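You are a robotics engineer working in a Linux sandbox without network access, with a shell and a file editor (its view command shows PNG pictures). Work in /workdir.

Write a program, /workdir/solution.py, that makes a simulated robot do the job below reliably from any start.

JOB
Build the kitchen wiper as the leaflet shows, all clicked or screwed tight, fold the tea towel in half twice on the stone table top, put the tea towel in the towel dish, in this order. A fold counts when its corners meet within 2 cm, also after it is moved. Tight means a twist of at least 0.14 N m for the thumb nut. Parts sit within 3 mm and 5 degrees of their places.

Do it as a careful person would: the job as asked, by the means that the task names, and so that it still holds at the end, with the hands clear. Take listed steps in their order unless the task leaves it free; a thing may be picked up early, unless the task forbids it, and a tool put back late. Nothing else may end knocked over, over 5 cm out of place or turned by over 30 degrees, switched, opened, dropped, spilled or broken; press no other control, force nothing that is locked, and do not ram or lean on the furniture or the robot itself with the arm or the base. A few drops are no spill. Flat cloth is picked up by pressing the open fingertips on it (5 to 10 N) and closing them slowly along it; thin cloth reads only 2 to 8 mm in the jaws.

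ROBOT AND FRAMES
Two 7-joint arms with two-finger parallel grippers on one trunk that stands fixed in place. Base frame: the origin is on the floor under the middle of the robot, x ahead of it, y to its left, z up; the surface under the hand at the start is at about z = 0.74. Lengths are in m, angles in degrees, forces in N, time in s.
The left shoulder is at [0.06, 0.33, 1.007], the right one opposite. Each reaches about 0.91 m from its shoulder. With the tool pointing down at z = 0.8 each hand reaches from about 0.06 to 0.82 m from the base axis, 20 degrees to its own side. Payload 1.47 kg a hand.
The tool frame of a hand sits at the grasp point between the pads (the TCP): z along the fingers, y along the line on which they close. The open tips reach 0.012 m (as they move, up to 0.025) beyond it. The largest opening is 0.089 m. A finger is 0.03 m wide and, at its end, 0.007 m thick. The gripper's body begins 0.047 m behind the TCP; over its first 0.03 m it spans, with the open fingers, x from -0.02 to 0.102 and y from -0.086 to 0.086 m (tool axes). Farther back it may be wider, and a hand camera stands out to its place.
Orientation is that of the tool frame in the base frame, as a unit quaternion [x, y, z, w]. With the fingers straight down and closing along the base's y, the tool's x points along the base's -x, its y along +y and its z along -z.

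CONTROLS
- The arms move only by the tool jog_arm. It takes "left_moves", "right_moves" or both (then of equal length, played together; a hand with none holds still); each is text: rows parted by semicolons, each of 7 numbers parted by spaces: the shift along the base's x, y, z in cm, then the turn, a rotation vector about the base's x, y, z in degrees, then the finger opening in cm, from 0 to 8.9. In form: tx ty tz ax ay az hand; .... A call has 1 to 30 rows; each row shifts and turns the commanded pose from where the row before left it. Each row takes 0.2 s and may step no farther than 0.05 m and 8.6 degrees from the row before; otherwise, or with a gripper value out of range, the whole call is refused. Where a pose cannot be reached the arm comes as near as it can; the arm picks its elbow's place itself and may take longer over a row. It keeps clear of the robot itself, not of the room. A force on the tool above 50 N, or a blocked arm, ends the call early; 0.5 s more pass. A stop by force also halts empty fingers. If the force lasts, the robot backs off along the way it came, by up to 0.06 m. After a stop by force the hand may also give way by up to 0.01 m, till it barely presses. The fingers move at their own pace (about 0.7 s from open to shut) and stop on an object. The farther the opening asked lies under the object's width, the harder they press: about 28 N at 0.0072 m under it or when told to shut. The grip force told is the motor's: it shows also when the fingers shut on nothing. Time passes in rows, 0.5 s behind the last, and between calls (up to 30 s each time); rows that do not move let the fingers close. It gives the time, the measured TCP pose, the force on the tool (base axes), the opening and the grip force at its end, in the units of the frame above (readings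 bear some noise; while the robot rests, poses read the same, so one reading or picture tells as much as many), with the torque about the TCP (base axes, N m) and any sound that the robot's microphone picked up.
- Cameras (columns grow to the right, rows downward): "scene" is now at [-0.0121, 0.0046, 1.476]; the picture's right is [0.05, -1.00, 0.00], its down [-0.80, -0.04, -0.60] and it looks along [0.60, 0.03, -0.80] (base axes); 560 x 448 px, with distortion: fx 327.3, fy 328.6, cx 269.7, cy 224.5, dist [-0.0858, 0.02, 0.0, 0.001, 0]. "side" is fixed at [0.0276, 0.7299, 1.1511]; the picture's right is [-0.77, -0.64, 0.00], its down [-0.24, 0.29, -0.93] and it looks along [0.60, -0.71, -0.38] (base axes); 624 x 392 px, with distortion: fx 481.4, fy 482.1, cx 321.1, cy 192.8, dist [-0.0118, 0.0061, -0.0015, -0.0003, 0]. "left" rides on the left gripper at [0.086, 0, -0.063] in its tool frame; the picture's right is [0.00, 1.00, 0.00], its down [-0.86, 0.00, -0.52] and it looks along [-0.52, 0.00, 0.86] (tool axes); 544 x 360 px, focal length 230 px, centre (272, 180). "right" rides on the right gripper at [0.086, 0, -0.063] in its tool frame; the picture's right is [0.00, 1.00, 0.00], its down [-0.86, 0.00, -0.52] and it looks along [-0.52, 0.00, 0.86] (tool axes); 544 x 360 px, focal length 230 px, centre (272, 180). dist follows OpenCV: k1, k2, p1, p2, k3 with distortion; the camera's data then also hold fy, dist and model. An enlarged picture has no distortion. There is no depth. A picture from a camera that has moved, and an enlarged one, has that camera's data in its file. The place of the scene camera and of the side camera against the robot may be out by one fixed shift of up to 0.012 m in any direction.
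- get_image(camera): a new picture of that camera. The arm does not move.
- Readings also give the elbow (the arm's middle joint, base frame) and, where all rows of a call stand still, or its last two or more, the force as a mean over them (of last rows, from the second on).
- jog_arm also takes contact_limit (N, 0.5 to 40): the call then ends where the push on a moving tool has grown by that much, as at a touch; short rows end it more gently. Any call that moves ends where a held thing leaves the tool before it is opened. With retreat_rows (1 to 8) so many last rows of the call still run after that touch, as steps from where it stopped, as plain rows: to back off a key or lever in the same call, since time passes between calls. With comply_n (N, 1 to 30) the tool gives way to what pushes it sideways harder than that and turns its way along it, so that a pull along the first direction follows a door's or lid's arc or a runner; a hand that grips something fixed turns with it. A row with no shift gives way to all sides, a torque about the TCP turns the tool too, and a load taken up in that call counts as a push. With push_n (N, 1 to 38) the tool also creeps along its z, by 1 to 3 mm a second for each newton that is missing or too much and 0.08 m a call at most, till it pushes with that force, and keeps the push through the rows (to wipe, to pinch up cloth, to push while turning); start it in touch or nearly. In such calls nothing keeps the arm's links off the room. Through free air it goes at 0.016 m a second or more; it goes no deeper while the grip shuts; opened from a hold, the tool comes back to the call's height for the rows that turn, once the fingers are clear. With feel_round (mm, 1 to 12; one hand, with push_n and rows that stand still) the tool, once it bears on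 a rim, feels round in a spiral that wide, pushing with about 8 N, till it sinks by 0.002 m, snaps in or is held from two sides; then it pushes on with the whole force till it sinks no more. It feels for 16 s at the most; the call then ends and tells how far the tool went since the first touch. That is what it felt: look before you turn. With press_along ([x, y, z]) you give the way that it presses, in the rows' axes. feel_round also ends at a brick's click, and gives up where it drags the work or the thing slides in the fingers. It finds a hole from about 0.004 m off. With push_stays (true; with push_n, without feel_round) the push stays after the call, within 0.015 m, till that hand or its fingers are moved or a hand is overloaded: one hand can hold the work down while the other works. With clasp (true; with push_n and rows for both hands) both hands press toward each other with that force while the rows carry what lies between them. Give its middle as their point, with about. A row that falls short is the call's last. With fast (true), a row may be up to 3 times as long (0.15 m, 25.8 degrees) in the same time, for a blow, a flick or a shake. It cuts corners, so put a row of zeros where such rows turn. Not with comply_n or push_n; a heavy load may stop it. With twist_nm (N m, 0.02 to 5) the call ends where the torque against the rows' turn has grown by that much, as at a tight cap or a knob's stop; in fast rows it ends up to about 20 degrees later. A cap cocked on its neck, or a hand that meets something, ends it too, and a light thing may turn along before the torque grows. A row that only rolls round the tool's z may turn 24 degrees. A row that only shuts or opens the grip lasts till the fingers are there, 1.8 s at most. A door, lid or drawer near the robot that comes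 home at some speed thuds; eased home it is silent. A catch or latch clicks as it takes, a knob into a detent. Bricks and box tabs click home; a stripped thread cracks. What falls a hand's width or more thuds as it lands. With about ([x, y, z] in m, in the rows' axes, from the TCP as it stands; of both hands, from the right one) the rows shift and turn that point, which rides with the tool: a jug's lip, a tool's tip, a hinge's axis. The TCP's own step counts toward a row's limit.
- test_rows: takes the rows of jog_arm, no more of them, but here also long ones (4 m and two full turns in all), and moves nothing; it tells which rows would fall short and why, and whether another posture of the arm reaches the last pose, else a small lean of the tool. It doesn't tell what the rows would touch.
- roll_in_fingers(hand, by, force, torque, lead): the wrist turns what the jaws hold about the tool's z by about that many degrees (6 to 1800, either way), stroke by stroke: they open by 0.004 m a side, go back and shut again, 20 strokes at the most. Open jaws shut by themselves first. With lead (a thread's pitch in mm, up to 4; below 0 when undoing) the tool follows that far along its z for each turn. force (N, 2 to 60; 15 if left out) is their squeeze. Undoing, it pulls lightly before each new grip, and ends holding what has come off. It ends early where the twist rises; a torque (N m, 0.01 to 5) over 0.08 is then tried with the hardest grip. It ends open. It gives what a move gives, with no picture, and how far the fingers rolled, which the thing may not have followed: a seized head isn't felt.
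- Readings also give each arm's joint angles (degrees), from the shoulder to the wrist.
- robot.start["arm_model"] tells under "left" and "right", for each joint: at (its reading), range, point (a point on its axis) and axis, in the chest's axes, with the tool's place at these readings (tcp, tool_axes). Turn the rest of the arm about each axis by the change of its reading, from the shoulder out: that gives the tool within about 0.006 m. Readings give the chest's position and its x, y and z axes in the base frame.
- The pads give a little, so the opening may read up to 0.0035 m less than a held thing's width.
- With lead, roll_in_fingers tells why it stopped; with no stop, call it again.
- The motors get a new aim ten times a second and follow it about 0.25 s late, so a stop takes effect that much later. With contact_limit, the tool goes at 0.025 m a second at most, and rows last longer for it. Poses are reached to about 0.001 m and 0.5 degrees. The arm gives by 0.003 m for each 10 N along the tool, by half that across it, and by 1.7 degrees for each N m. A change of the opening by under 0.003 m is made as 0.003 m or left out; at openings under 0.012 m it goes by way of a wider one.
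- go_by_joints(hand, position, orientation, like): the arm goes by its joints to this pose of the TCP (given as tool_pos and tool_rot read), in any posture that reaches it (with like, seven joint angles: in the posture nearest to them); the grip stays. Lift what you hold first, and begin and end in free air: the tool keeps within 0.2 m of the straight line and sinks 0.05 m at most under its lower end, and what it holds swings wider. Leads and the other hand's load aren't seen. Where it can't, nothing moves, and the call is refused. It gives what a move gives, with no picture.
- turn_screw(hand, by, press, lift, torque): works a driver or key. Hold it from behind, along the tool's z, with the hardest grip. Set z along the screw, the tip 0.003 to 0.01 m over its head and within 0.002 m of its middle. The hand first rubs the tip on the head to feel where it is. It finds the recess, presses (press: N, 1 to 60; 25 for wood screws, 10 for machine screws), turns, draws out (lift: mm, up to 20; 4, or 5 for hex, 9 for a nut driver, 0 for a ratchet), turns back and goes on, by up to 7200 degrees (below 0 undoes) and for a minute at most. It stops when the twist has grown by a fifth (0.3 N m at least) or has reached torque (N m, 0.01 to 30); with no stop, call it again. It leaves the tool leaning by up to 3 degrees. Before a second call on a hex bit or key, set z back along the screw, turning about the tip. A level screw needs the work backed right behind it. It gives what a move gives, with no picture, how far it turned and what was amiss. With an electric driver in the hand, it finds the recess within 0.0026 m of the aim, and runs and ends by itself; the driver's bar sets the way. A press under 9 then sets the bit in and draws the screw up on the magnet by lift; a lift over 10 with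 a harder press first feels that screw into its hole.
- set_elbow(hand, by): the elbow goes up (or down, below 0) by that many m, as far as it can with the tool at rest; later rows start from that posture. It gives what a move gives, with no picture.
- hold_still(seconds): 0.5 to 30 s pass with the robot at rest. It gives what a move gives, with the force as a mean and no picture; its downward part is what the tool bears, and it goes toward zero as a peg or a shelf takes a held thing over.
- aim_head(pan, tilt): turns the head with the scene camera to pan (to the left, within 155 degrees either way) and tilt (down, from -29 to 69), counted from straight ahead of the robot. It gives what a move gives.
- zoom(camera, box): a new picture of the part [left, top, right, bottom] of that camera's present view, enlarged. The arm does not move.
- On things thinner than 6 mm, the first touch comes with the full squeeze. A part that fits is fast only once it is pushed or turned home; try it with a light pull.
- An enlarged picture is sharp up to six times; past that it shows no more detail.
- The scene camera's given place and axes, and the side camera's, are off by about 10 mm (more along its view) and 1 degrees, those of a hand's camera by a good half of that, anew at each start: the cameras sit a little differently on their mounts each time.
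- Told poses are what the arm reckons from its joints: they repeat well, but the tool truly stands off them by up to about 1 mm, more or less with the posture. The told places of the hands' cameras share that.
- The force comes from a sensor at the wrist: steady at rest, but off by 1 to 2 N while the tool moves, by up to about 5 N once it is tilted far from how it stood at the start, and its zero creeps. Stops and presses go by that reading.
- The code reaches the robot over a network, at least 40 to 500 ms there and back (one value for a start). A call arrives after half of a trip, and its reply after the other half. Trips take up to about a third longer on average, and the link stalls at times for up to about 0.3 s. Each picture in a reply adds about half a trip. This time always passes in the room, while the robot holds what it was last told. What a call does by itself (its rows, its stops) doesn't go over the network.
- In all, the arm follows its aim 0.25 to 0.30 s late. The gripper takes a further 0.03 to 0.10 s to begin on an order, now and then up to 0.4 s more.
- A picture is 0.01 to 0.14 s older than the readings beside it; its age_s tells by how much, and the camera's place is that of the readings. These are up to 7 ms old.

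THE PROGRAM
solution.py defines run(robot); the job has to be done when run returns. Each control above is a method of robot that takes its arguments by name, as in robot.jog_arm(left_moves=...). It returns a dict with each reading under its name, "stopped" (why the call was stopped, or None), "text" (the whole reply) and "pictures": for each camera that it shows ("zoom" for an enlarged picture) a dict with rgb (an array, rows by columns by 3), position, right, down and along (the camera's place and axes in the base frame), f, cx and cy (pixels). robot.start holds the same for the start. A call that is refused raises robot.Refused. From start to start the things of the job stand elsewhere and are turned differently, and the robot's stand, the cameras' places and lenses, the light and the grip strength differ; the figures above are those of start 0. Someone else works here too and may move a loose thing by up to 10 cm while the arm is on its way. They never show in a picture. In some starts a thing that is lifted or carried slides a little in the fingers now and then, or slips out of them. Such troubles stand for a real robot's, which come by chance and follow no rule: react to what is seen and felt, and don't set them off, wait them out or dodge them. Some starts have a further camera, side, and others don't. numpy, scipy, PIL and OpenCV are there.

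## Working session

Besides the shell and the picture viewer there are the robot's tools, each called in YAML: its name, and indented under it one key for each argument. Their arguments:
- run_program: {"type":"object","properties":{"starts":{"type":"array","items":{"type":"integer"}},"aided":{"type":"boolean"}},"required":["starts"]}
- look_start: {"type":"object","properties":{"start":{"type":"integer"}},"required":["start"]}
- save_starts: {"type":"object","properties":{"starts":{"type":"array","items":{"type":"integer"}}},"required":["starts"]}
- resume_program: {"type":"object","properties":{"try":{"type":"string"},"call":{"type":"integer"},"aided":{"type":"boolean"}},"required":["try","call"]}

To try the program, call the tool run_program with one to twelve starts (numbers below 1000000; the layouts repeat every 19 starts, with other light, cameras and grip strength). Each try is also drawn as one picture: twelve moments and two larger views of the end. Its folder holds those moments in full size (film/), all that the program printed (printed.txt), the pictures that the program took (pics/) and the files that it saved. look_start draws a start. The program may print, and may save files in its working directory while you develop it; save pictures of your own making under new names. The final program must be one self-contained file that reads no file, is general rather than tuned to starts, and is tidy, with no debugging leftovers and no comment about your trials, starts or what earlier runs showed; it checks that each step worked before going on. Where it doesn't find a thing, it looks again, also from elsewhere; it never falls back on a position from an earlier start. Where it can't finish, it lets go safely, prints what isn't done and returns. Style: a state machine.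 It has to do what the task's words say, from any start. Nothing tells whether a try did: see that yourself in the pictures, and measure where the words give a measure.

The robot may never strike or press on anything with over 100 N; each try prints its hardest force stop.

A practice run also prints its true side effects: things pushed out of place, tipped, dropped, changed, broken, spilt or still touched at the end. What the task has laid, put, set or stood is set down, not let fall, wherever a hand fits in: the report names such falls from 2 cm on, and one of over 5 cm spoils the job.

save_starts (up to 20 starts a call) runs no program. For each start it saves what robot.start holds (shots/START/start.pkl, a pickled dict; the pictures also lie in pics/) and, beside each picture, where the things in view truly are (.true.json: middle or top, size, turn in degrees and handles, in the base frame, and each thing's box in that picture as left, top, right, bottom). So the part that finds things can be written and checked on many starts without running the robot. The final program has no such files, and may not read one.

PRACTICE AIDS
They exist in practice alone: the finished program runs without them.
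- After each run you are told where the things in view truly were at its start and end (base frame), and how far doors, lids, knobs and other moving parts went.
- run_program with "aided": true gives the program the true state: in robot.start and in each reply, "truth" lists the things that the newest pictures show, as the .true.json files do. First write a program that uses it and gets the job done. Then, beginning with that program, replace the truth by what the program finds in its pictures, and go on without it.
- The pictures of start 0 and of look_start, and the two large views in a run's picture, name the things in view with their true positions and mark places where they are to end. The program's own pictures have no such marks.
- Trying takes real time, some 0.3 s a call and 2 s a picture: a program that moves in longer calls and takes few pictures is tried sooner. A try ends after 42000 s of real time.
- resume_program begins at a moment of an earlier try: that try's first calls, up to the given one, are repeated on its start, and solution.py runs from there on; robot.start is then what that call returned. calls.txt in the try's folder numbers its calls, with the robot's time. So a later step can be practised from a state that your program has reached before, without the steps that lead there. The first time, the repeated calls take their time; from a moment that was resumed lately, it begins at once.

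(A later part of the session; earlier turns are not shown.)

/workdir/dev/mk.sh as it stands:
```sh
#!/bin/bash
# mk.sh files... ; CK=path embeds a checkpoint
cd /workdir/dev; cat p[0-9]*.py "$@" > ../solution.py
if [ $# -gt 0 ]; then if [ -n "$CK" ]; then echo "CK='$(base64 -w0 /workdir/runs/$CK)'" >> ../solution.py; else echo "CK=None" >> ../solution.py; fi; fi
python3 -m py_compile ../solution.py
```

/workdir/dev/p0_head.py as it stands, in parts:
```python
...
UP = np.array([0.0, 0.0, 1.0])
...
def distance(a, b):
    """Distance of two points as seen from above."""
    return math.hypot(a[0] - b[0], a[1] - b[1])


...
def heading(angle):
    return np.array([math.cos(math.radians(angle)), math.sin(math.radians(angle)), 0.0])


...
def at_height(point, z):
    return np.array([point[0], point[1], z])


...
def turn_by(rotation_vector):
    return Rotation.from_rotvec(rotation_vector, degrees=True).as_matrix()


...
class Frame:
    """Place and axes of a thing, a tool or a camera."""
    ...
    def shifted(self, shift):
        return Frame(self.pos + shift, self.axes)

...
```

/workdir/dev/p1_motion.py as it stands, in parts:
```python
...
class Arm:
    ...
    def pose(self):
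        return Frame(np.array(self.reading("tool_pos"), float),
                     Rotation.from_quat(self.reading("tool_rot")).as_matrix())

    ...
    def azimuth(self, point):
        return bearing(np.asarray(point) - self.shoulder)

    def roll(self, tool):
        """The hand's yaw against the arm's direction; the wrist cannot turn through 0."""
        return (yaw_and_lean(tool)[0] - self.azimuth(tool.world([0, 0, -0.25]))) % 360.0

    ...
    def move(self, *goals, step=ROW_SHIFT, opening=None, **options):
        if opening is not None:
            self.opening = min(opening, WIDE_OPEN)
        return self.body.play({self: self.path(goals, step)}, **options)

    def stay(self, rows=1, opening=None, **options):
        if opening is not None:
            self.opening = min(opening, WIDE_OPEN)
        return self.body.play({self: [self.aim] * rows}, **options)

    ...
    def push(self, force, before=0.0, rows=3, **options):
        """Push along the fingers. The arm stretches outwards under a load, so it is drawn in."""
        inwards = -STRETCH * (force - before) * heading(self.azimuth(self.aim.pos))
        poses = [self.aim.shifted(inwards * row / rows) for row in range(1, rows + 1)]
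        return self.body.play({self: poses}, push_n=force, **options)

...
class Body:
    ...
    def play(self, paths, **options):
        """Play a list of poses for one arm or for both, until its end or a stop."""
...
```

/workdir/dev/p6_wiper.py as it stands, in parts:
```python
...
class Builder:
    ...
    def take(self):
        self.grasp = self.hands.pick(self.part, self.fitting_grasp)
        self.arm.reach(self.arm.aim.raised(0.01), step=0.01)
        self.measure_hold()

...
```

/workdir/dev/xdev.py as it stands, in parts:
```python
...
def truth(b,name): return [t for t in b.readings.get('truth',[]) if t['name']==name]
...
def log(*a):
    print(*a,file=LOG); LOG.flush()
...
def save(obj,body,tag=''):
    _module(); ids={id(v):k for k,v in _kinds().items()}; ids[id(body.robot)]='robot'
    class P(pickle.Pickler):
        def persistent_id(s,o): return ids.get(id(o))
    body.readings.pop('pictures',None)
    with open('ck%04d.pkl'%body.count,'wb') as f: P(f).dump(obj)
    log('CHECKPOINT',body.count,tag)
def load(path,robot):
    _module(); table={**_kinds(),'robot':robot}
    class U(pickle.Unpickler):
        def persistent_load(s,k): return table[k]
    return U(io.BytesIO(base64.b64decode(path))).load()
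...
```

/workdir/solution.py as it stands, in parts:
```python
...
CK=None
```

View /workdir/runs/017_start16/film.png

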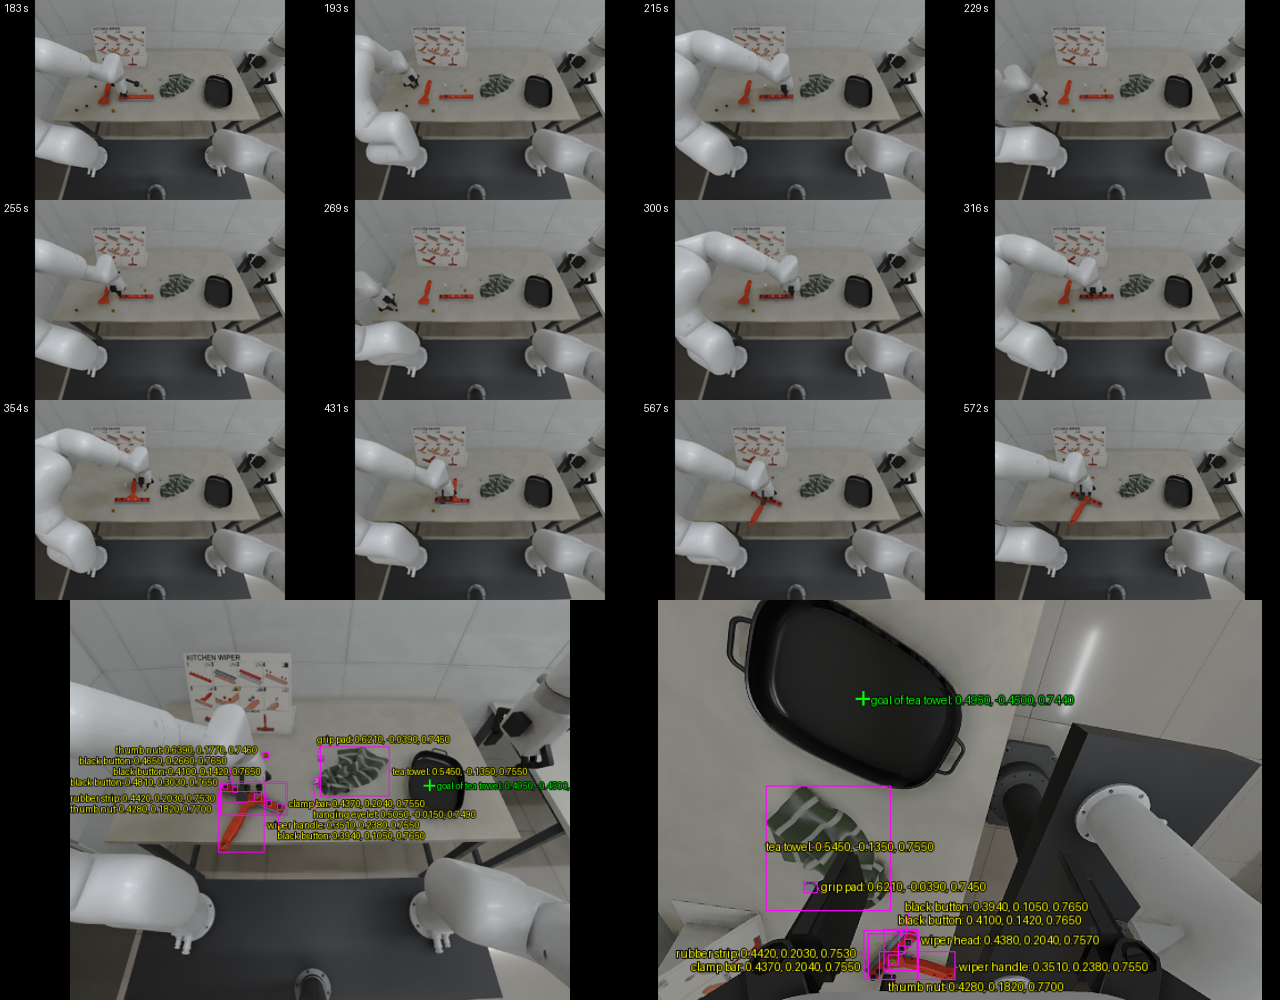

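```bash
cd /workdir/dev; cat > x7.py <<'E'
def spin(arm,angle,**o):
    n=math.ceil(abs(angle)/23); a=arm.aim
    ax=a.axes[:,2]
    return arm.body.play({arm:[Frame(a.pos,turn_by(ax*angle*i/n)@a.axes) for i in range(1,n+1)]},**o)
def run(robot):
    b,bench,H,B=load(CK,robot); arm=b.left
    def tr(): 
        H.eyes[arm].take([0,0,544,360])
        log('  truth',[(x['centre'],x['yaw'],x['tilt']) for n in ('thumb nut','wiper head') for x in truth(b,n) if distance(x['centre'],bench.work.frame.pos)<0.1])
    arm.stay(opening=0.0)
    for i in range(10):
        arm.push(8,rows=2)
        r=spin(arm,arm.roll(arm.aim)-40,push_n=8,twist_nm=0.2)
        log('  depth',(arm.pose.pos[2]-B.seated.pos[2])*1000, list(r.keys()) if i==0 else '')
        if r['stopped']:
            arm.stay(3); tr(); break
        arm.stay(opening=0.030)
        spin(arm,arm.roll(arm.aim)-320)
        log('  back',(arm.pose.pos-B.seated.pos)*1000)
        arm.stay(opening=0.0); tr()
    save((b,bench,H,B),b)
    for t in(0.1,0.2,0.3,0.5):
        arm.push(10,rows=2)
        a=arm.aim; ax=a.axes[:,2]
        b.play({arm:[Frame(a.pos,turn_by(ax*2*i)@a.axes) for i in range(1,11)]},push_n=10,twist_nm=t); tr()
E
CK=017_start16/ck0233.pkl ./mk.sh xdev.py x7.py
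```

```text
(no output)
```

resume_program:
  try: "017_start16"
  call: 233
  aided: true

```text
start 16: the program ran to its end; ended at 513 s after 73 calls; force stops 0; side effects: none; picture: runs/018_start16/film.png
truly, at the start (base frame, m): wiper head middle [0.45, 0.135, 0.757], turned -90.0 degrees; rubber strip middle [0.38, 0.081, 0.746], turned -83.0 degrees; clamp bar middle [0.63, 0.113, 0.744], turned -94.0 degrees; wiper handle middle [0.503, 0.353, 0.754], turned -90.0 degrees; black button middle [0.355, 0.54, 0.745], turned -107.0 degrees; black button middle [0.357, 0.403, 0.745], turned 57.0 degrees; black button middle [0.556, 0.456, 0.745], turned 22.0 degrees; black button middle [0.388, 0.476, 0.745], turned 69.0 degrees; thumb nut middle [0.349, 0.28, 0.746], turned 142.0 degrees; thumb nut middle [0.514, 0.075, 0.746], turned 85.0 degrees; grip pad middle [0.621, -0.039, 0.745], turned 74.0 degrees; grip pad middle [0.562, 0.107, 0.745], turned 92.0 degrees; hanging eyelet middle [0.559, 0.222, 0.749], turned 80.0 degrees; tea towel middle [0.545, -0.135, 0.755], its own corners [[0.497, -0.034, 0.741], [0.465, -0.105, 0.741], [0.609, -0.286, 0.741], [0.666, -0.107, 0.741]], 41% lying open; stone table top top [0.64, 0.0, 0.74], turned -90.0 degrees; towel dish top [0.495, -0.45, 0.744], turned -111.0 degrees
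truly, at the end (base frame, m): wiper head middle [0.386, 0.334, 0.757], turned -69.0 degrees; rubber strip middle [0.381, 0.333, 0.753], turned -69.0 degrees; clamp bar middle [0.386, 0.335, 0.755], turned -69.0 degrees; wiper handle middle [0.475, 0.367, 0.754], turned -69.0 degrees; black button middle [0.424, 0.233, 0.765], turned -157.0 degrees; black button middle [0.362, 0.398, 0.765], turned 37.0 degrees; black button middle [0.41, 0.271, 0.765], turned -6.0 degrees; black button middle [0.348, 0.435, 0.765], turned 59.0 degrees; thumb nut middle [0.344, 0.278, 0.746], turned 147.0 degrees; thumb nut middle [0.377, 0.357, 0.774], turned 104.0 degrees; grip pad middle [0.621, -0.039, 0.745], turned 74.0 degrees; grip pad middle [0.562, 0.103, 0.745], turned 95.0 degrees; hanging eyelet middle [0.47, 0.395, 0.749], turned 65.0 degrees; tea towel middle [0.545, -0.135, 0.755], its own corners [[0.497, -0.034, 0.741], [0.465, -0.105, 0.741], [0.609, -0.286, 0.741], [0.666, -0.107, 0.741]], 41% lying open; stone table top top [0.64, 0.0, 0.74], turned -90.0 degrees; towel dish top [0.495, -0.45, 0.744], turned -111.0 degrees
```

```bash
cd /workdir; grep -v zoom runs/018_start16/log.txt | cut -c1-330
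```

```text
234 t370.7 jog_ l 1  [0.4271 0.1826 0.7961] y179.3 l0.5 F [-0.2  0.1 -0.3] Tz 0.01 g 0.0216 26.5 
235 t371.9 jog_ l 2 {'push_n': 8} [0.4271 0.1825 0.796 ] y179.3 l0.4 F [-2.2  1.5  8.1] Tz 0.0 g 0.0216 26.5 
236 t374.3 jog_ l 8 {'push_n': 8, 'twist_nm': 0.2} [0.4275 0.1825 0.7957] y18.6 l0.0 F [-1.5  0.8  6.8] Tz 0.05 g 0.0216 26.6 
  depth 5.741813897203518 ['stopped', 'text', 'time_s', 'left_tool_pos', 'left_tool_rot', 'left_contact_force', 'left_torque', 'left_grip_width', 'left_finger_force', 'left_joint angles', 'left_elbow', 'right_tool_pos', 'right_tool_rot', 'right_contact_force', 'right_torque', 'right_grip_width', 'right_finger_force', 'right_join
237 t376.0 jog_ l 1  [0.4274 0.1826 0.7958] y18.6 l0.2 F [-0.5  0.   0.4] Tz 0.03 g 0.0303 0.1 
238 t379.4 jog_ l 13  [0.4254 0.1831 0.792 ] y-62.0 l0.1 F [-0.2  0.3  0. ] Tz 0.02 g 0.0303 0.1 
  back [-1.4567  0.1055  2.0418]
239 t380.6 jog_ l 1  [0.4255 0.1833 0.7921] y-62.1 l0.1 F [-0.2  0.2  0.1] Tz 0.03 g 0.0219 28.2 
  truth [([0.426, 0.182, 0.775], -59.0, 0), ([0.426, 0.158, 0.757], -90.0, 0)]
241 t382.2 jog_ l 2 {'push_n': 8} [0.4259 0.1832 0.7919] y-62.2 l0.1 F [-4.4  2.2 11.4] Tz 0.0 g 0.0219 28.2 
242 t385.9 jog_ l 13 {'push_n': 8, 'twist_nm': 0.2} [0.4256 0.1829 0.7907] y18.5 l0.3 F [-3.5  1.1  8.2] Tz 0.05 g 0.0219 27.8 
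  depth 0.7418138972035138 
243 t387.5 jog_ l 1  [0.4256 0.183  0.7907] y18.5 l0.3 F [-0.3  0.2  0.1] Tz 0.03 g 0.0297 0.1 
244 t391.0 jog_ l 13  [0.425  0.1836 0.7889] y-61.6 l0.3 F [ 0.  -1.2  3.1] Tz 0.02 g 0.0297 0.8 
  back [-1.8567  0.6055 -1.0582]
245 t392.4 jog_ l 1  [0.426  0.1839 0.7893] y-61.6 l0.3 F [1.  1.4 3.1] Tz 0.03 g 0.0216 28.2 
  truth [([0.424, 0.187, 0.775], 24.0, 0), ([0.425, 0.163, 0.757], -89.0, 0)]
247 t394.0 jog_ l 2 {'push_n': 8} [0.426  0.1839 0.7893] y-61.7 l0.3 F [-0.2  0.4  7.2] Tz 0.04 g 0.0216 28.1 
248 t398.9 jog_ l 13 {'push_n': 8, 'twist_nm': 0.2} [0.4265 0.1831 0.789 ] y18.8 l0.3 F [ 0.6 -0.1  8.6] Tz 0.14 g 0.0216 28.0 
  depth -0.95818610279641 
249 t400.5 jog_ l 1  [0.426  0.1833 0.789 ] y18.8 l0.2 F [-0.3  0.2  0.4] Tz 0.02 g 0.0303 0.1 
250 t404.0 jog_ l 13  [0.426  0.1823 0.7881] y-62.3 l0.1 F [ 0.2 -1.2  5. ] Tz -0.01 g 0.0309 0.5 
  back [-0.8567 -0.6945 -1.8582]
251 t405.4 jog_ l 1  [0.4254 0.1834 0.788 ] y-62.0 l0.5 F [ 0.1 -0.6  4.6] Tz 0.03 g 0.0 22.5 
  truth [([0.441, 0.206, 0.774], 97.0, 0), ([0.447, 0.183, 0.757], -76.0, 0)]
253 t406.9 jog_ l 2 {'push_n': 8} [0.4253 0.1834 0.7879] y-62.0 l0.6 F [-0.1 -0.1  7.8] Tz 0.01 g 0.0 22.8 
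254 t411.0 jog_ l 13 {'push_n': 8, 'twist_nm': 0.2} [0.4239 0.1843 0.7755] y17.5 l0.8 F [-2.6  1.   5.6] Tz 0.08 g 0.0 23.3 
  depth -14.458186102796478 
255 t412.6 jog_ l 1  [0.424  0.1841 0.7758] y17.1 l0.7 F [-0.2 -1.3  2.2] Tz -0.01 g 0.03 0.1 
256 t416.0 jog_ l 13  [0.4249 0.1837 0.7759] y-60.9 l0.8 F [ 1.4 -0.7  5.2] Tz -0.04 g 0.0303 1.3 
  back [ -1.9567   0.7055 -14.0582]
257 t417.2 jog_ l 1  [0.4244 0.184  0.7753] y-60.6 l0.7 F [0.8 0.4 4.4] Tz 0.0 g 0.0 21.9 
  truth [([0.409, 0.25, 0.757], -57.0, 0)]
259 t418.8 jog_ l 2 {'push_n': 8} [0.4243 0.184  0.7753] y-60.6 l0.7 F [0.1 0.5 7.6] Tz 0.02 g 0.0 22.0 
260 t424.3 jog_ l 13 {'push_n': 8, 'twist_nm': 0.2} [0.4226 0.1856 0.7732] y18.1 l1.2 F [-2.   1.1  6.2] Tz 0.06 g 0.0 21.1 
  depth -16.758186102796447 
261 t426.6 jog_ l 1  [0.4233 0.1855 0.7752] y18.3 l1.2 F [ 1.3 -0.6  2.8] Tz -0.02 g 0.03 0.0 
262 t429.9 jog_ l 13  [0.4241 0.1838 0.7737] y-61.6 l1.2 F [ 1.1 -1.5  4.5] Tz -0.04 g 0.03 1.0 
  back [ -2.7567   0.8055 -16.2582]
263 t431.1 jog_ l 1  [0.4224 0.1842 0.7713] y-61.5 l1.2 F [-0.2  0.   0.5] Tz 0.03 g 0.0 22.0 
  truth []
265 t432.7 jog_ l 2 {'push_n': 8} [0.4226 0.184  0.7668] y-61.5 l1.3 F [0.3 0.2 2.8] Tz 0.03 g 0.0 21.8 
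266 t437.7 jog_ l 13 {'push_n': 8, 'twist_nm': 0.2} [0.423  0.1834 0.7644] y17.8 l2.0 F [-0.5 -3.   6.1] Tz 0.06 g 0.0 21.9 
  depth -25.558186102796476 
267 t439.5 jog_ l 1  [0.4231 0.1834 0.7655] y17.7 l2.0 F [ 0.2 -1.   2.6] Tz 0.02 g 0.03 0.1 
268 t442.9 jog_ l 13  [0.4228 0.1847 0.7651] y-60.9 l2.3 F [-0.8 -0.1  8.4] Tz -0.05 g 0.03 0.1 
  back [ -4.0567   1.7055 -24.8582]
269 t444.3 jog_ l 1  [0.4207 0.1836 0.7647] y-60.9 l1.5 F [-4.7 -2.5  8.7] Tz 0.11 g 0.0 23.0 
  truth []
271 t446.0 jog_ l 2 {'push_n': 8} [0.4207 0.1836 0.7647] y-60.9 l1.6 F [-3.2 -2.5  7.6] Tz 0.09 g 0.0 23.0 
272 t449.6 jog_ l 13 {'push_n': 8, 'twist_nm': 0.2} [0.4226 0.1832 0.7647] y17.9 l1.9 F [-1.1 -3.2  8. ] Tz 0.1 g 0.0 22.6 
  depth -25.258186102796397 
273 t451.9 jog_ l 1  [0.4224 0.1832 0.7654] y17.7 l1.8 F [-0.1 -0.9  2.6] Tz 0.03 g 0.03 0.2 
274 t455.3 jog_ l 13  [0.4227 0.1844 0.765 ] y-61.2 l2.3 F [1.6 0.4 7.3] Tz -0.08 g 0.0309 1.3 
  back [ -4.1567   1.4055 -24.9582]
275 t456.7 jog_ l 1  [0.4198 0.1835 0.7646] y-61.1 l1.8 F [-4.6 -3.2  9.8] Tz 0.1 g 0.0 21.7 
  truth []
277 t458.3 jog_ l 2 {'push_n': 8} [0.4199 0.1838 0.7646] y-61.1 l2.0 F [-2.8 -3.5  7.5] Tz 0.09 g 0.0 21.2 
278 t462.0 jog_ l 13 {'push_n': 8, 'twist_nm': 0.2} [0.4213 0.184  0.7649] y17.5 l2.0 F [-1.  -1.7  8.9] Tz 0.05 g 0.0 21.3 
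  depth -25.05818610279642 
279 t464.2 jog_ l 1  [0.4211 0.1839 0.7655] y17.2 l1.8 F [-0.5 -1.1  2.7] Tz 0.04 g 0.03 0.1 
280 t467.6 jog_ l 13  [0.422  0.1851 0.7651] y-61.6 l2.3 F [0.6 0.4 7.8] Tz -0.04 g 0.0303 1.0 
  back [ -4.8567   2.1055 -24.8582]
281 t469.2 jog_ l 1  [0.4198 0.1845 0.7648] y-61.4 l1.9 F [-3.3 -1.5  7.9] Tz 0.08 g 0.0 22.8 
  truth []
283 t470.9 jog_ l 2 {'push_n': 8} [0.4198 0.1845 0.7648] y-61.3 l2.1 F [-2.6 -1.2  9.4] Tz 0.07 g 0.0 22.5 
284 t474.6 jog_ l 13 {'push_n': 8, 'twist_nm': 0.2} [0.4215 0.1837 0.7648] y17.1 l2.7 F [ 0.  -3.4  8.2] Tz 0.06 g 0.0 22.5 
  depth -25.15818610279641 
285 t476.6 jog_ l 1  [0.4216 0.1836 0.7657] y17.0 l2.5 F [-0.3 -0.8  3. ] Tz 0.05 g 0.03 0.1 
286 t480.0 jog_ l 13  [0.4213 0.1854 0.7648] y-61.1 l3.1 F [ 0.9 -0.2  6.7] Tz -0.06 g 0.0303 0.7 
  back [ -5.5567   2.4055 -25.1582]
287 t481.4 jog_ l 1  [0.4186 0.1847 0.7646] y-60.8 l2.7 F [-4.4 -2.5 10.1] Tz 0.09 g 0.0 22.2 
  truth []
289 t483.0 jog_ l 2 {'push_n': 8} [0.4186 0.1847 0.7647] y-60.8 l2.7 F [-2.9 -2.   7.8] Tz 0.08 g 0.0 22.9 
290 t486.7 jog_ l 13 {'push_n': 8, 'twist_nm': 0.2} [0.4195 0.185  0.7649] y17.0 l2.7 F [-1.  -3.   6.9] Tz 0.04 g 0.0 22.3 
  depth -25.05818610279642 
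291 t488.7 jog_ l 1  [0.4195 0.1852 0.7659] y16.9 l2.5 F [-0.2 -0.9  2.8] Tz 0.04 g 0.03 0.0 
292 t492.3 jog_ l 13  [0.4197 0.1869 0.7648] y-61.2 l3.3 F [0.5 0.9 6.7] Tz -0.03 g 0.0303 0.3 
  back [ -7.1567   3.9055 -25.1582]
293 t494.1 jog_ l 1  [0.4179 0.1857 0.7648] y-61.2 l2.9 F [-4.8 -1.9  9.5] Tz 0.08 g 0.0 20.9 
  truth []
CHECKPOINT 294 
295 t495.7 jog_ l 2 {'push_n': 10} [0.4178 0.1857 0.7649] y-61.2 l3.1 F [-2.4 -1.6  9.6] Tz 0.06 g 0.0 20.5 
296 t499.7 jog_ l 10 {'push_n': 10, 'twist_nm': 0.1} [0.4165 0.1852 0.7648] y-81.2 l3.2 F [-5.2 -3.  10.8] Tz 0.12 g 0.0 20.1 
  truth []
298 t501.3 jog_ l 2 {'push_n': 10} [0.4164 0.1853 0.7649] y-81.2 l3.3 F [-2.2 -3.   6.9] Tz 0.07 g 0.0 20.6 
299 t504.1 jog_ l 10 {'push_n': 10, 'twist_nm': 0.2} [0.415  0.1856 0.7644] y-101.1 l3.1 F [-6.3 -1.3 10.8] Tz 0.14 g 0.0 20.3 
  truth []
301 t505.7 jog_ l 2 {'push_n': 10} [0.4151 0.1859 0.7644] y-101.1 l3.3 F [-3.3 -1.3  9. ] Tz 0.09 g 0.0 20.6 
302 t508.5 jog_ l 10 {'push_n': 10, 'twist_nm': 0.3} [0.4166 0.1857 0.7645] y-121.3 l3.2 F [-0.9 -2.1  9.8] Tz 0.07 g 0.0 20.3 
  truth []
304 t510.1 jog_ l 2 {'push_n': 10} [0.4166 0.1857 0.7645] y-121.3 l3.3 F [ 0.  -1.6  9.5] Tz 0.04 g 0.0 20.8 
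305 t512.9 jog_ l 10 {'push_n': 10, 'twist_nm': 0.5} [0.4179 0.1842 0.7649] y-141.4 l3.9 F [ 1.6 -5.6 11. ] Tz 0.13 g 0.0 20.9 
  truth []
```

```bash
cd /workdir/dev; cat > x7.py <<'E'
def spin(arm,angle,rate=23,**o):
    n=math.ceil(abs(angle)/rate); a=arm.aim
    ax=a.axes[:,2]
    return arm.body.play({arm:[Frame(a.pos,turn_by(ax*angle*i/n)@a.axes) for i in range(1,n+1)]},**o)
def run(robot):
    b,bench,H,B=load(CK,robot); arm=b.left
    def tr(): 
        H.eyes[arm].take([0,0,544,360])
        log('  truth',[(x['centre'],x['yaw'],x['tilt']) for n in ('thumb nut','wiper head') for x in truth(b,n) if distance(x['centre'],bench.work.frame.pos)<0.1])
    z=0.74+0.024+0.0065+0.025; xy=B.seated.pos
    pre=-0.005*UP-0.0012*heading(arm.azimuth(xy))
    togo=6.44/1.25*360
    for i in range(9):
        arm.stay(opening=0.0)
        a=arm.aim
        arm.move(a.shifted(pre))
        ang=arm.roll(arm.aim)-38
        r=spin(arm,ang,23 if togo>500 else 6,twist_nm=0.08); togo-=ang
        log('  togo',togo)
        arm.aim=Frame(a.pos+pre,arm.aim.axes) if not r['stopped'] else arm.aim
        if r['stopped']:
            arm.stay(3); tr(); break
        arm.move(arm.aim.shifted(-pre))
        arm.stay(opening=0.030)
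        arm.move(Frame(at_height(xy,z),arm.aim.axes))
        spin(arm,arm.roll(arm.aim)-322)
        log('  back',(arm.pose.pos-B.seated.pos)*1000); tr()
    save((b,bench,H,B),b)
E
CK=017_start16/ck0233.pkl ./mk.sh xdev.py x7.py
```

```text
(no output)
```

resume_program:
  try: "017_start16"
  call: 233
  aided: true

```text
start 16: the program ran to its end; ended at 508 s after 71 calls; force stops 0; side effects: wiper nut2 is still touched; picture: runs/019_start16/film.png
truly, at the start (base frame, m): wiper head middle [0.45, 0.135, 0.757], turned -90.0 degrees; rubber strip middle [0.38, 0.081, 0.746], turned -83.0 degrees; clamp bar middle [0.63, 0.113, 0.744], turned -94.0 degrees; wiper handle middle [0.503, 0.353, 0.754], turned -90.0 degrees; black button middle [0.355, 0.54, 0.745], turned -107.0 degrees; black button middle [0.357, 0.403, 0.745], turned 57.0 degrees; black button middle [0.556, 0.456, 0.745], turned 22.0 degrees; black button middle [0.388, 0.476, 0.745], turned 69.0 degrees; thumb nut middle [0.349, 0.28, 0.746], turned 142.0 degrees; thumb nut middle [0.514, 0.075, 0.746], turned 85.0 degrees; grip pad middle [0.621, -0.039, 0.745], turned 74.0 degrees; grip pad middle [0.562, 0.107, 0.745], turned 92.0 degrees; hanging eyelet middle [0.559, 0.222, 0.749], turned 80.0 degrees; tea towel middle [0.545, -0.135, 0.755], its own corners [[0.497, -0.034, 0.741], [0.465, -0.105, 0.741], [0.609, -0.286, 0.741], [0.666, -0.107, 0.741]], 41% lying open; stone table top top [0.64, 0.0, 0.74], turned -90.0 degrees; towel dish top [0.495, -0.45, 0.744], turned -111.0 degrees
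truly, at the end (base frame, m): wiper head middle [0.427, 0.159, 0.757], turned -89.0 degrees; rubber strip middle [0.423, 0.158, 0.753], turned -89.0 degrees; clamp bar middle [0.427, 0.159, 0.755], turned -89.0 degrees; wiper handle middle [0.52, 0.159, 0.755], turned -89.0 degrees; black button middle [0.428, 0.051, 0.765], turned -177.0 degrees; black button middle [0.426, 0.227, 0.765], turned 17.0 degrees; black button middle [0.428, 0.091, 0.765], turned -27.0 degrees; black button middle [0.426, 0.267, 0.765], turned 39.0 degrees; thumb nut middle [0.349, 0.28, 0.746], turned 142.0 degrees; thumb nut middle [0.427, 0.183, 0.77], turned 126.0 degrees; grip pad middle [0.621, -0.039, 0.745], turned 74.0 degrees; grip pad middle [0.562, 0.107, 0.745], turned 92.0 degrees; hanging eyelet middle [0.559, 0.222, 0.749], turned 80.0 degrees; tea towel middle [0.545, -0.135, 0.755], its own corners [[0.497, -0.034, 0.741], [0.465, -0.105, 0.741], [0.609, -0.286, 0.741], [0.666, -0.107, 0.741]], 41% lying open; stone table top top [0.64, 0.0, 0.74], turned -90.0 degrees; towel dish top [0.495, -0.45, 0.744], turned -111.0 degrees
```

```bash
cd /workdir; grep -v zoom runs/019_start16/log.txt | cut -c1-330 | awk 'NR<22 || NR>45'
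```

```text
234 t370.7 jog_ l 1  [0.4271 0.1826 0.7961] y179.3 l0.5 F [-0.2  0.1 -0.3] Tz 0.01 g 0.0216 26.5 
235 t371.7 jog_ l 1  [0.4272 0.1825 0.796 ] y179.3 l0.5 F [-3.1  2.  10.7] Tz 0.0 g 0.0216 26.5 
236 t374.6 jog_ l 8 {'twist_nm': 0.08} [0.427  0.1825 0.795 ] y16.6 l0.1 F [-2.3  1.3  8.9] Tz 0.04 g 0.0204 24.4 
  togo 1691.7475559213954
237 t375.6 jog_ l 1  [0.4266 0.1827 0.7951] y16.6 l0.2 F [-0.2  0.1 -1.8] Tz 0.02 g 0.0204 24.0 
238 t376.7 jog_ l 1  [0.4272 0.1821 0.7966] y16.6 l0.3 F [-0.2  0.   0.1] Tz 0.03 g 0.0297 0.2 
239 t377.7 jog_ l 1  [0.4271 0.1834 0.7952] y16.6 l0.3 F [-0.3  0.1  0.1] Tz 0.03 g 0.0297 0.1 
240 t381.1 jog_ l 13  [0.4264 0.183  0.7956] y-59.2 l0.7 F [-0.4  0.1  0.2] Tz 0.02 g 0.0297 0.1 
  back [-0.4567  0.0055  5.6418]
  truth [([0.427, 0.182, 0.775], -51.0, 0), ([0.427, 0.158, 0.757], -90.0, 0)]
242 t382.8 jog_ l 1  [0.4264 0.1831 0.7957] y-59.3 l0.7 F [-0.4  0.1  0.2] Tz 0.02 g 0.0216 27.9 
243 t383.8 jog_ l 1  [0.4265 0.1831 0.7956] y-59.5 l0.6 F [-3.2  2.1 10.6] Tz 0.0 g 0.0216 27.9 
244 t388.8 jog_ l 13 {'twist_nm': 0.08} [0.4273 0.1828 0.7936] y16.7 l1.0 F [-0.3 -0.9  6.6] Tz 0.04 g 0.0204 27.9 
  togo 1407.7496295804995
245 t390.6 jog_ l 1  [0.4269 0.1831 0.7951] y16.7 l0.9 F [-0.6  0.2  0.2] Tz 0.02 g 0.0204 28.3 
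246 t392.6 jog_ l 1  [0.4269 0.1831 0.7951] y16.7 l0.9 F [-0.3  0.1  0. ] Tz 0.03 g 0.0297 0.3 
247 t393.6 jog_ l 1  [0.4269 0.1831 0.7952] y16.7 l0.9 F [-0.3  0.1  0.1] Tz 0.03 g 0.0297 0.0 
248 t397.1 jog_ l 13  [0.4265 0.1834 0.7951] y-59.1 l0.7 F [-0.2  0.1  0.3] Tz 0.03 g 0.0297 0.1 
  back [-0.3567  0.4055  5.1418]
  truth [([0.428, 0.183, 0.775], 38.0, 0), ([0.428, 0.159, 0.757], -90.0, 0)]
250 t398.7 jog_ l 1  [0.4264 0.1835 0.7954] y-59.3 l0.7 F [-0.3  0.   0.5] Tz 0.02 g 0.0216 27.3 
270 t437.2 jog_ l 1  [0.4273 0.1825 0.7953] y16.7 l1.2 F [0.  0.2 0.2] Tz 0.03 g 0.0297 0.0 
271 t438.2 jog_ l 1  [0.4273 0.1825 0.7955] y16.7 l1.2 F [-0.1  0.1  0.3] Tz 0.03 g 0.0297 0.1 
272 t441.6 jog_ l 13  [0.4262 0.1828 0.7952] y-59.1 l0.6 F [-0.4 -0.1  0.1] Tz 0.03 g 0.0297 0.1 
  back [-0.6567 -0.1945  5.2418]
  truth [([0.428, 0.183, 0.772], -96.0, 0), ([0.428, 0.159, 0.757], -90.0, 0)]
274 t443.2 jog_ l 1  [0.4272 0.1834 0.7954] y-59.2 l0.6 F [-0.2 -0.1  0.4] Tz 0.02 g 0.0216 27.9 
275 t444.2 jog_ l 1  [0.4272 0.1834 0.7953] y-59.2 l0.6 F [-2.8  1.8 11. ] Tz 0.01 g 0.0216 28.0 
276 t448.5 jog_ l 13 {'twist_nm': 0.08} [0.4269 0.1825 0.7942] y16.8 l0.8 F [-3.2  0.5  9.8] Tz 0.04 g 0.0216 27.7 
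  togo 271.53445861605456
277 t450.2 jog_ l 1  [0.4269 0.1832 0.7956] y16.8 l0.8 F [-0.5  0.   0.3] Tz 0.03 g 0.0216 27.3 
278 t452.2 jog_ l 1  [0.427  0.1832 0.7957] y16.8 l0.8 F [-0.5  0.1  0.5] Tz 0.03 g 0.0303 0.0 
279 t453.2 jog_ l 1  [0.427  0.1832 0.7957] y16.8 l0.8 F [-0.5  0.1  0.5] Tz 0.03 g 0.0303 0.0 
280 t456.6 jog_ l 13  [0.4267 0.1835 0.7954] y-59.3 l0.6 F [-0.3 -0.2  0.6] Tz 0.02 g 0.0303 0.1 
  back [-0.1567  0.5055  5.4418]
  truth [([0.428, 0.183, 0.772], -16.0, 0), ([0.428, 0.159, 0.757], -90.0, 0)]
282 t458.2 jog_ l 1  [0.4266 0.1833 0.7956] y-59.6 l0.7 F [-0.3 -0.3  0.6] Tz 0.03 g 0.0219 28.1 
283 t459.2 jog_ l 1  [0.4267 0.1833 0.7955] y-59.6 l0.7 F [-3.3  1.6 11.4] Tz 0.02 g 0.0219 27.7 
284 t466.4 jog_ l 30 {'twist_nm': 0.08} [0.4279 0.1818 0.7946] y123.1 l0.9 F [-0.1 -2.   8.7] Tz 0.04 g 0.0219 27.4 
285 t470.8 jog_ l 18 {'twist_nm': 0.08} [0.4269 0.1825 0.7941] y16.7 l0.6 F [-2.8 -0.4  9.8] Tz 0.04 g 0.0219 28.4 
  togo -12.265361993417855
286 t472.6 jog_ l 1  [0.427  0.1829 0.795 ] y16.8 l0.6 F [-0.5 -0.2  0.4] Tz 0.01 g 0.0219 27.5 
287 t474.6 jog_ l 1  [0.4269 0.1829 0.7953] y16.8 l0.5 F [-0.3 -0.1  0.2] Tz 0.03 g 0.03 0.0 
288 t475.6 jog_ l 1  [0.4269 0.1829 0.7953] y16.8 l0.5 F [-0.3 -0.2  0.1] Tz 0.03 g 0.03 0.0 
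289 t479.1 jog_ l 13  [0.4271 0.1831 0.7955] y-59.1 l0.7 F [-0.2  0.1  0. ] Tz 0.02 g 0.03 0.1 
  back [0.2433 0.1055 5.5418]
  truth [([0.428, 0.183, 0.771], 61.0, 0), ([0.428, 0.159, 0.757], -90.0, 0)]
291 t480.8 jog_ l 1  [0.427  0.1831 0.7955] y-59.3 l0.7 F [-0.4  0.1  0.3] Tz 0.03 g 0.0213 28.0 
292 t481.8 jog_ l 1  [0.4271 0.183  0.7954] y-59.3 l0.5 F [-3.1  1.6 10.8] Tz 0.05 g 0.0213 27.9 
293 t488.6 jog_ l 30 {'twist_nm': 0.08} [0.4275 0.1824 0.7943] y123.4 l0.5 F [-1.3 -0.2  8.6] Tz 0.05 g 0.0204 28.3 
294 t493.0 jog_ l 18 {'twist_nm': 0.08} [0.4272 0.1828 0.7939] y16.4 l0.8 F [-1.2 -0.5  8.7] Tz 0.07 g 0.0204 27.9 
  togo -296.4833859375598
295 t494.7 jog_ l 1  [0.4278 0.1835 0.7958] y16.6 l0.8 F [-0.2  0.1  0.2] Tz 0.02 g 0.0204 27.7 
296 t496.8 jog_ l 1  [0.4264 0.1833 0.7946] y16.4 l0.7 F [-0.4 -0.1  0.2] Tz 0.03 g 0.0297 0.1 
297 t497.8 jog_ l 1  [0.4264 0.1832 0.7947] y16.4 l0.7 F [-0.4 -0.2  0.2] Tz 0.03 g 0.0297 0.1 
298 t501.2 jog_ l 13  [0.4264 0.1835 0.7952] y-59.3 l0.8 F [-0.5 -0.1  0.1] Tz 0.02 g 0.0297 0.1 
  back [-0.4567  0.5055  5.2418]
  truth [([0.427, 0.183, 0.77], 130.0, 0), ([0.427, 0.159, 0.757], -90.0, 0)]
300 t502.8 jog_ l 1  [0.4264 0.1834 0.7952] y-59.6 l0.8 F [-0.6 -0.2  0.3] Tz 0.03 g 0.0216 28.9 
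301 t503.8 jog_ l 1  [0.4264 0.1834 0.7951] y-59.6 l0.8 F [-3.6  1.8 11.1] Tz 0.0 g 0.0216 28.0 
302 t505.6 jog_ l 30 {'twist_nm': 0.08} [0.4267 0.1826 0.7941] y-75.5 l0.9 F [-1.  -0.4  0.9] Tz -0.04 g 0.0204 27.6 stopped in row 4 (left hand): the torque grew by the amount asked; the commanded pose is now the measured one
  togo -580.224537400173
303 t507.0 jog_ l 3  [0.4267 0.1825 0.7941] y-75.5 l0.8 F [-0.8  0.   0.4] Tz 0.0 g 0.0204 28.1 
  truth [([0.427, 0.183, 0.77], 126.0, 0), ([0.427, 0.159, 0.757], -89.0, 0)]
CHECKPOINT 304 
```

```bash
cd /workdir/dev; python3 - <<'E'
s=open('x7.py').read()
s=s[:s.index("    togo=6.44")]+'''    arm.stay(opening=0.030); arm.move(Frame(at_height(xy,z),arm.aim.axes)); arm.stay(opening=0.0); tr()
    arm.move(arm.aim.shifted(pre))
    for t in (0.12,0.2):
        r=spin(arm,30,1.5,twist_nm=t); arm.stay(3); tr()
        arm.stay(opening=0.030); arm.move(Frame(at_height(xy,z),arm.aim.axes)); arm.stay(opening=0.0); arm.move(arm.aim.shifted(pre))
    for i in range(16):
        spin(arm,2)
        if i%4==3: tr()
'''
open('x7.py','w').write(s)
E
CK=019_start16/ck0304.pkl ./mk.sh xdev.py x7.py
```

```text
(no output)
```

resume_program:
  try: "019_start16"
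  call: 304
  aided: true

```text
start 16: the program ran to its end; ended at 551 s after 39 calls; force stops 0; side effects: wiper nut2 is still touched; picture: runs/020_start16/film.png
truly, at the start (base frame, m): wiper head middle [0.45, 0.135, 0.757], turned -90.0 degrees; rubber strip middle [0.38, 0.081, 0.746], turned -83.0 degrees; clamp bar middle [0.63, 0.113, 0.744], turned -94.0 degrees; wiper handle middle [0.503, 0.353, 0.754], turned -90.0 degrees; black button middle [0.355, 0.54, 0.745], turned -107.0 degrees; black button middle [0.357, 0.403, 0.745], turned 57.0 degrees; black button middle [0.556, 0.456, 0.745], turned 22.0 degrees; black button middle [0.388, 0.476, 0.745], turned 69.0 degrees; thumb nut middle [0.349, 0.28, 0.746], turned 142.0 degrees; thumb nut middle [0.514, 0.075, 0.746], turned 85.0 degrees; grip pad middle [0.621, -0.039, 0.745], turned 74.0 degrees; grip pad middle [0.562, 0.107, 0.745], turned 92.0 degrees; hanging eyelet middle [0.559, 0.222, 0.749], turned 80.0 degrees; tea towel middle [0.545, -0.135, 0.755], its own corners [[0.497, -0.034, 0.741], [0.465, -0.105, 0.741], [0.609, -0.286, 0.741], [0.666, -0.107, 0.741]], 41% lying open; stone table top top [0.64, 0.0, 0.74], turned -90.0 degrees; towel dish top [0.495, -0.45, 0.744], turned -111.0 degrees
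truly, at the end (base frame, m): wiper head middle [0.427, 0.159, 0.757], turned -93.0 degrees; rubber strip middle [0.422, 0.159, 0.753], turned -93.0 degrees; clamp bar middle [0.427, 0.159, 0.755], turned -93.0 degrees; wiper handle middle [0.52, 0.153, 0.755], turned -93.0 degrees; black button middle [0.421, 0.051, 0.765], turned 179.0 degrees; black button middle [0.431, 0.227, 0.765], turned 13.0 degrees; black button middle [0.423, 0.091, 0.765], turned -31.0 degrees; black button middle [0.433, 0.267, 0.765], turned 35.0 degrees; thumb nut middle [0.349, 0.28, 0.746], turned 142.0 degrees; thumb nut middle [0.428, 0.183, 0.77], turned 88.0 degrees; grip pad middle [0.621, -0.039, 0.745], turned 74.0 degrees; grip pad middle [0.562, 0.107, 0.745], turned 92.0 degrees; hanging eyelet middle [0.559, 0.222, 0.749], turned 80.0 degrees; tea towel middle [0.545, -0.135, 0.755], its own corners [[0.497, -0.034, 0.741], [0.465, -0.105, 0.741], [0.609, -0.286, 0.741], [0.666, -0.107, 0.741]], 41% lying open; stone table top top [0.64, 0.0, 0.74], turned -90.0 degrees; towel dish top [0.495, -0.45, 0.744], turned -111.0 degrees
```

```bash
cd /workdir; grep -v zoom runs/020_start16/log.txt | cut -c1-230
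```

```text
305 t508.6 jog_ l 1  [0.4271 0.1824 0.7945] y-75.0 l0.8 F [-0.6 -0.2  0.2] Tz 0.03 g 0.0297 0.1 
306 t509.6 jog_ l 1  [0.4271 0.1826 0.7953] y-75.0 l0.8 F [-0.6 -0.2  0.1] Tz 0.03 g 0.0297 0.1 
307 t510.9 jog_ l 1  [0.4272 0.1826 0.7953] y-75.0 l0.8 F [-0.6 -0.1  0. ] Tz 0.02 g 0.0204 27.9 
  truth [([0.427, 0.183, 0.77], 126.0, 0), ([0.427, 0.159, 0.757], -89.0, 0)]
309 t512.3 jog_ l 1  [0.4272 0.1827 0.7952] y-75.0 l0.9 F [-3.7 -0.1 10.7] Tz 0.02 g 0.0204 28.0 
310 t515.9 jog_ l 20 {'twist_nm': 0.12} [0.4276 0.1827 0.7949] y-85.7 l0.7 F [-0.7  0.2  0.3] Tz 0.04 g 0.0204 27.4 stopped in row 8 (left hand): the torque grew by the amount asked; the commanded pose is now the measured one
311 t517.3 jog_ l 3  [0.4276 0.1827 0.7949] y-85.7 l0.7 F [-0.7  0.2  0.3] Tz 0.04 g 0.0204 28.2 
  truth [([0.428, 0.183, 0.77], 117.0, 0), ([0.428, 0.159, 0.757], -90.0, 0)]
313 t518.9 jog_ l 1  [0.4276 0.1826 0.7949] y-85.7 l0.7 F [-0.5  0.1  0.2] Tz 0.02 g 0.0297 0.1 
314 t519.9 jog_ l 1  [0.4276 0.1827 0.7949] y-85.7 l0.7 F [-0.5  0.1  0.1] Tz 0.02 g 0.0297 0.0 
315 t521.1 jog_ l 1  [0.4266 0.1827 0.795 ] y-85.7 l0.7 F [-0.4  0.2  0.3] Tz 0.03 g 0.0204 27.8 
316 t522.1 jog_ l 1  [0.4266 0.1827 0.7949] y-85.7 l0.7 F [-2.3 -0.4  8.5] Tz 0.03 g 0.0204 28.1 
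317 t527.0 jog_ l 20 {'twist_nm': 0.2} [0.4269 0.1829 0.7948] y-98.5 l0.9 F [-0.4 -0.1  0.3] Tz 0.01 g 0.0204 27.6 stopped in row 10 (left hand): the torque grew by the amount asked; the commanded pose is now the measured one
318 t528.4 jog_ l 3  [0.4269 0.1829 0.7948] y-98.5 l0.9 F [-1.  -0.4  0.6] Tz -0.01 g 0.0204 27.8 
  truth [([0.427, 0.183, 0.77], 105.0, 0), ([0.428, 0.159, 0.757], -89.0, 0)]
320 t529.9 jog_ l 1  [0.427  0.1829 0.7948] y-98.5 l0.9 F [-0.5 -0.1  0.2] Tz 0.03 g 0.0297 0.2 
321 t530.9 jog_ l 1  [0.427  0.1829 0.7948] y-98.5 l0.9 F [-0.5  0.   0.1] Tz 0.02 g 0.0297 0.1 
322 t532.1 jog_ l 1  [0.427  0.183  0.7958] y-98.5 l0.9 F [-0.4  0.1  0.2] Tz 0.02 g 0.0204 27.8 
323 t533.1 jog_ l 1  [0.427  0.1829 0.7958] y-98.5 l0.9 F [-3.4  0.1 10.7] Tz 0.05 g 0.0204 27.9 
324 t534.1 jog_ l 1  [0.4272 0.183  0.7957] y-99.6 l1.2 F [-3.7 -0.3 10.5] Tz 0.21 g 0.0204 27.9 
325 t535.2 jog_ l 1  [0.4273 0.183  0.7957] y-101.8 l1.3 F [-3.5  1.1 11. ] Tz 0.26 g 0.0204 28.3 
326 t536.2 jog_ l 1  [0.4282 0.183  0.7956] y-104.1 l1.4 F [-1.8 -1.1  9.3] Tz 0.27 g 0.0204 27.6 
327 t537.2 jog_ l 1  [0.4284 0.1831 0.7956] y-105.7 l1.4 F [-1.9 -0.7  9.4] Tz 0.28 g 0.0204 27.8 
  truth [([0.429, 0.183, 0.77], 99.0, 0), ([0.429, 0.159, 0.757], -90.0, 0)]
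329 t538.6 jog_ l 1  [0.4284 0.1831 0.7955] y-107.7 l1.3 F [-0.2  1.   9. ] Tz 0.24 g 0.0207 28.0 
330 t539.6 jog_ l 1  [0.4285 0.1831 0.7955] y-109.5 l1.4 F [-1.7  0.8  8.8] Tz 0.34 g 0.0207 27.7 
331 t540.7 jog_ l 1  [0.4284 0.1831 0.7954] y-111.8 l1.4 F [ 0.  -1.1  8.2] Tz 0.34 g 0.0207 28.2 
332 t541.7 jog_ l 1  [0.4284 0.1832 0.7954] y-113.5 l1.5 F [-0.6  1.   9.5] Tz 0.35 g 0.0207 27.8 
  truth [([0.429, 0.183, 0.77], 92.0, 0), ([0.429, 0.159, 0.757], -91.0, 0)]
334 t543.1 jog_ l 1  [0.4285 0.1831 0.7953] y-115.3 l1.3 F [-1.7  0.7  9.7] Tz 0.38 g 0.0207 27.7 
335 t544.1 jog_ l 1  [0.4284 0.1829 0.7951] y-117.5 l1.1 F [-1.   0.4  8.4] Tz 0.24 g 0.0213 27.7 
336 t545.1 jog_ l 1  [0.4283 0.183  0.795 ] y-119.5 l1.3 F [-0.2  0.9  9.3] Tz 0.33 g 0.0213 27.9 
337 t546.1 jog_ l 1  [0.4283 0.183  0.7948] y-121.7 l1.4 F [-1.3  0.9  9.3] Tz 0.31 g 0.0213 27.5 
  truth [([0.429, 0.183, 0.77], 90.0, 0), ([0.428, 0.159, 0.757], -91.0, 0)]
339 t547.6 jog_ l 1  [0.4288 0.1837 0.7948] y-123.8 l1.4 F [1.1 0.7 6.3] Tz 0.25 g 0.0216 28.2 
340 t548.6 jog_ l 1  [0.4279 0.1835 0.7947] y-125.6 l1.1 F [-0.4  0.5  6.9] Tz 0.3 g 0.0216 28.0 
341 t549.8 jog_ l 1  [0.4279 0.1835 0.7945] y-127.9 l1.3 F [-0.5  0.9  7.5] Tz 0.19 g 0.0216 27.7 
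342 t550.7 jog_ l 1  [0.4279 0.1835 0.7943] y-129.9 l1.3 F [-0.7  0.9  7.7] Tz 0.28 g 0.0216 28.1 
  truth [([0.428, 0.183, 0.77], 88.0, 0), ([0.427, 0.159, 0.757], -93.0, 0)]
```

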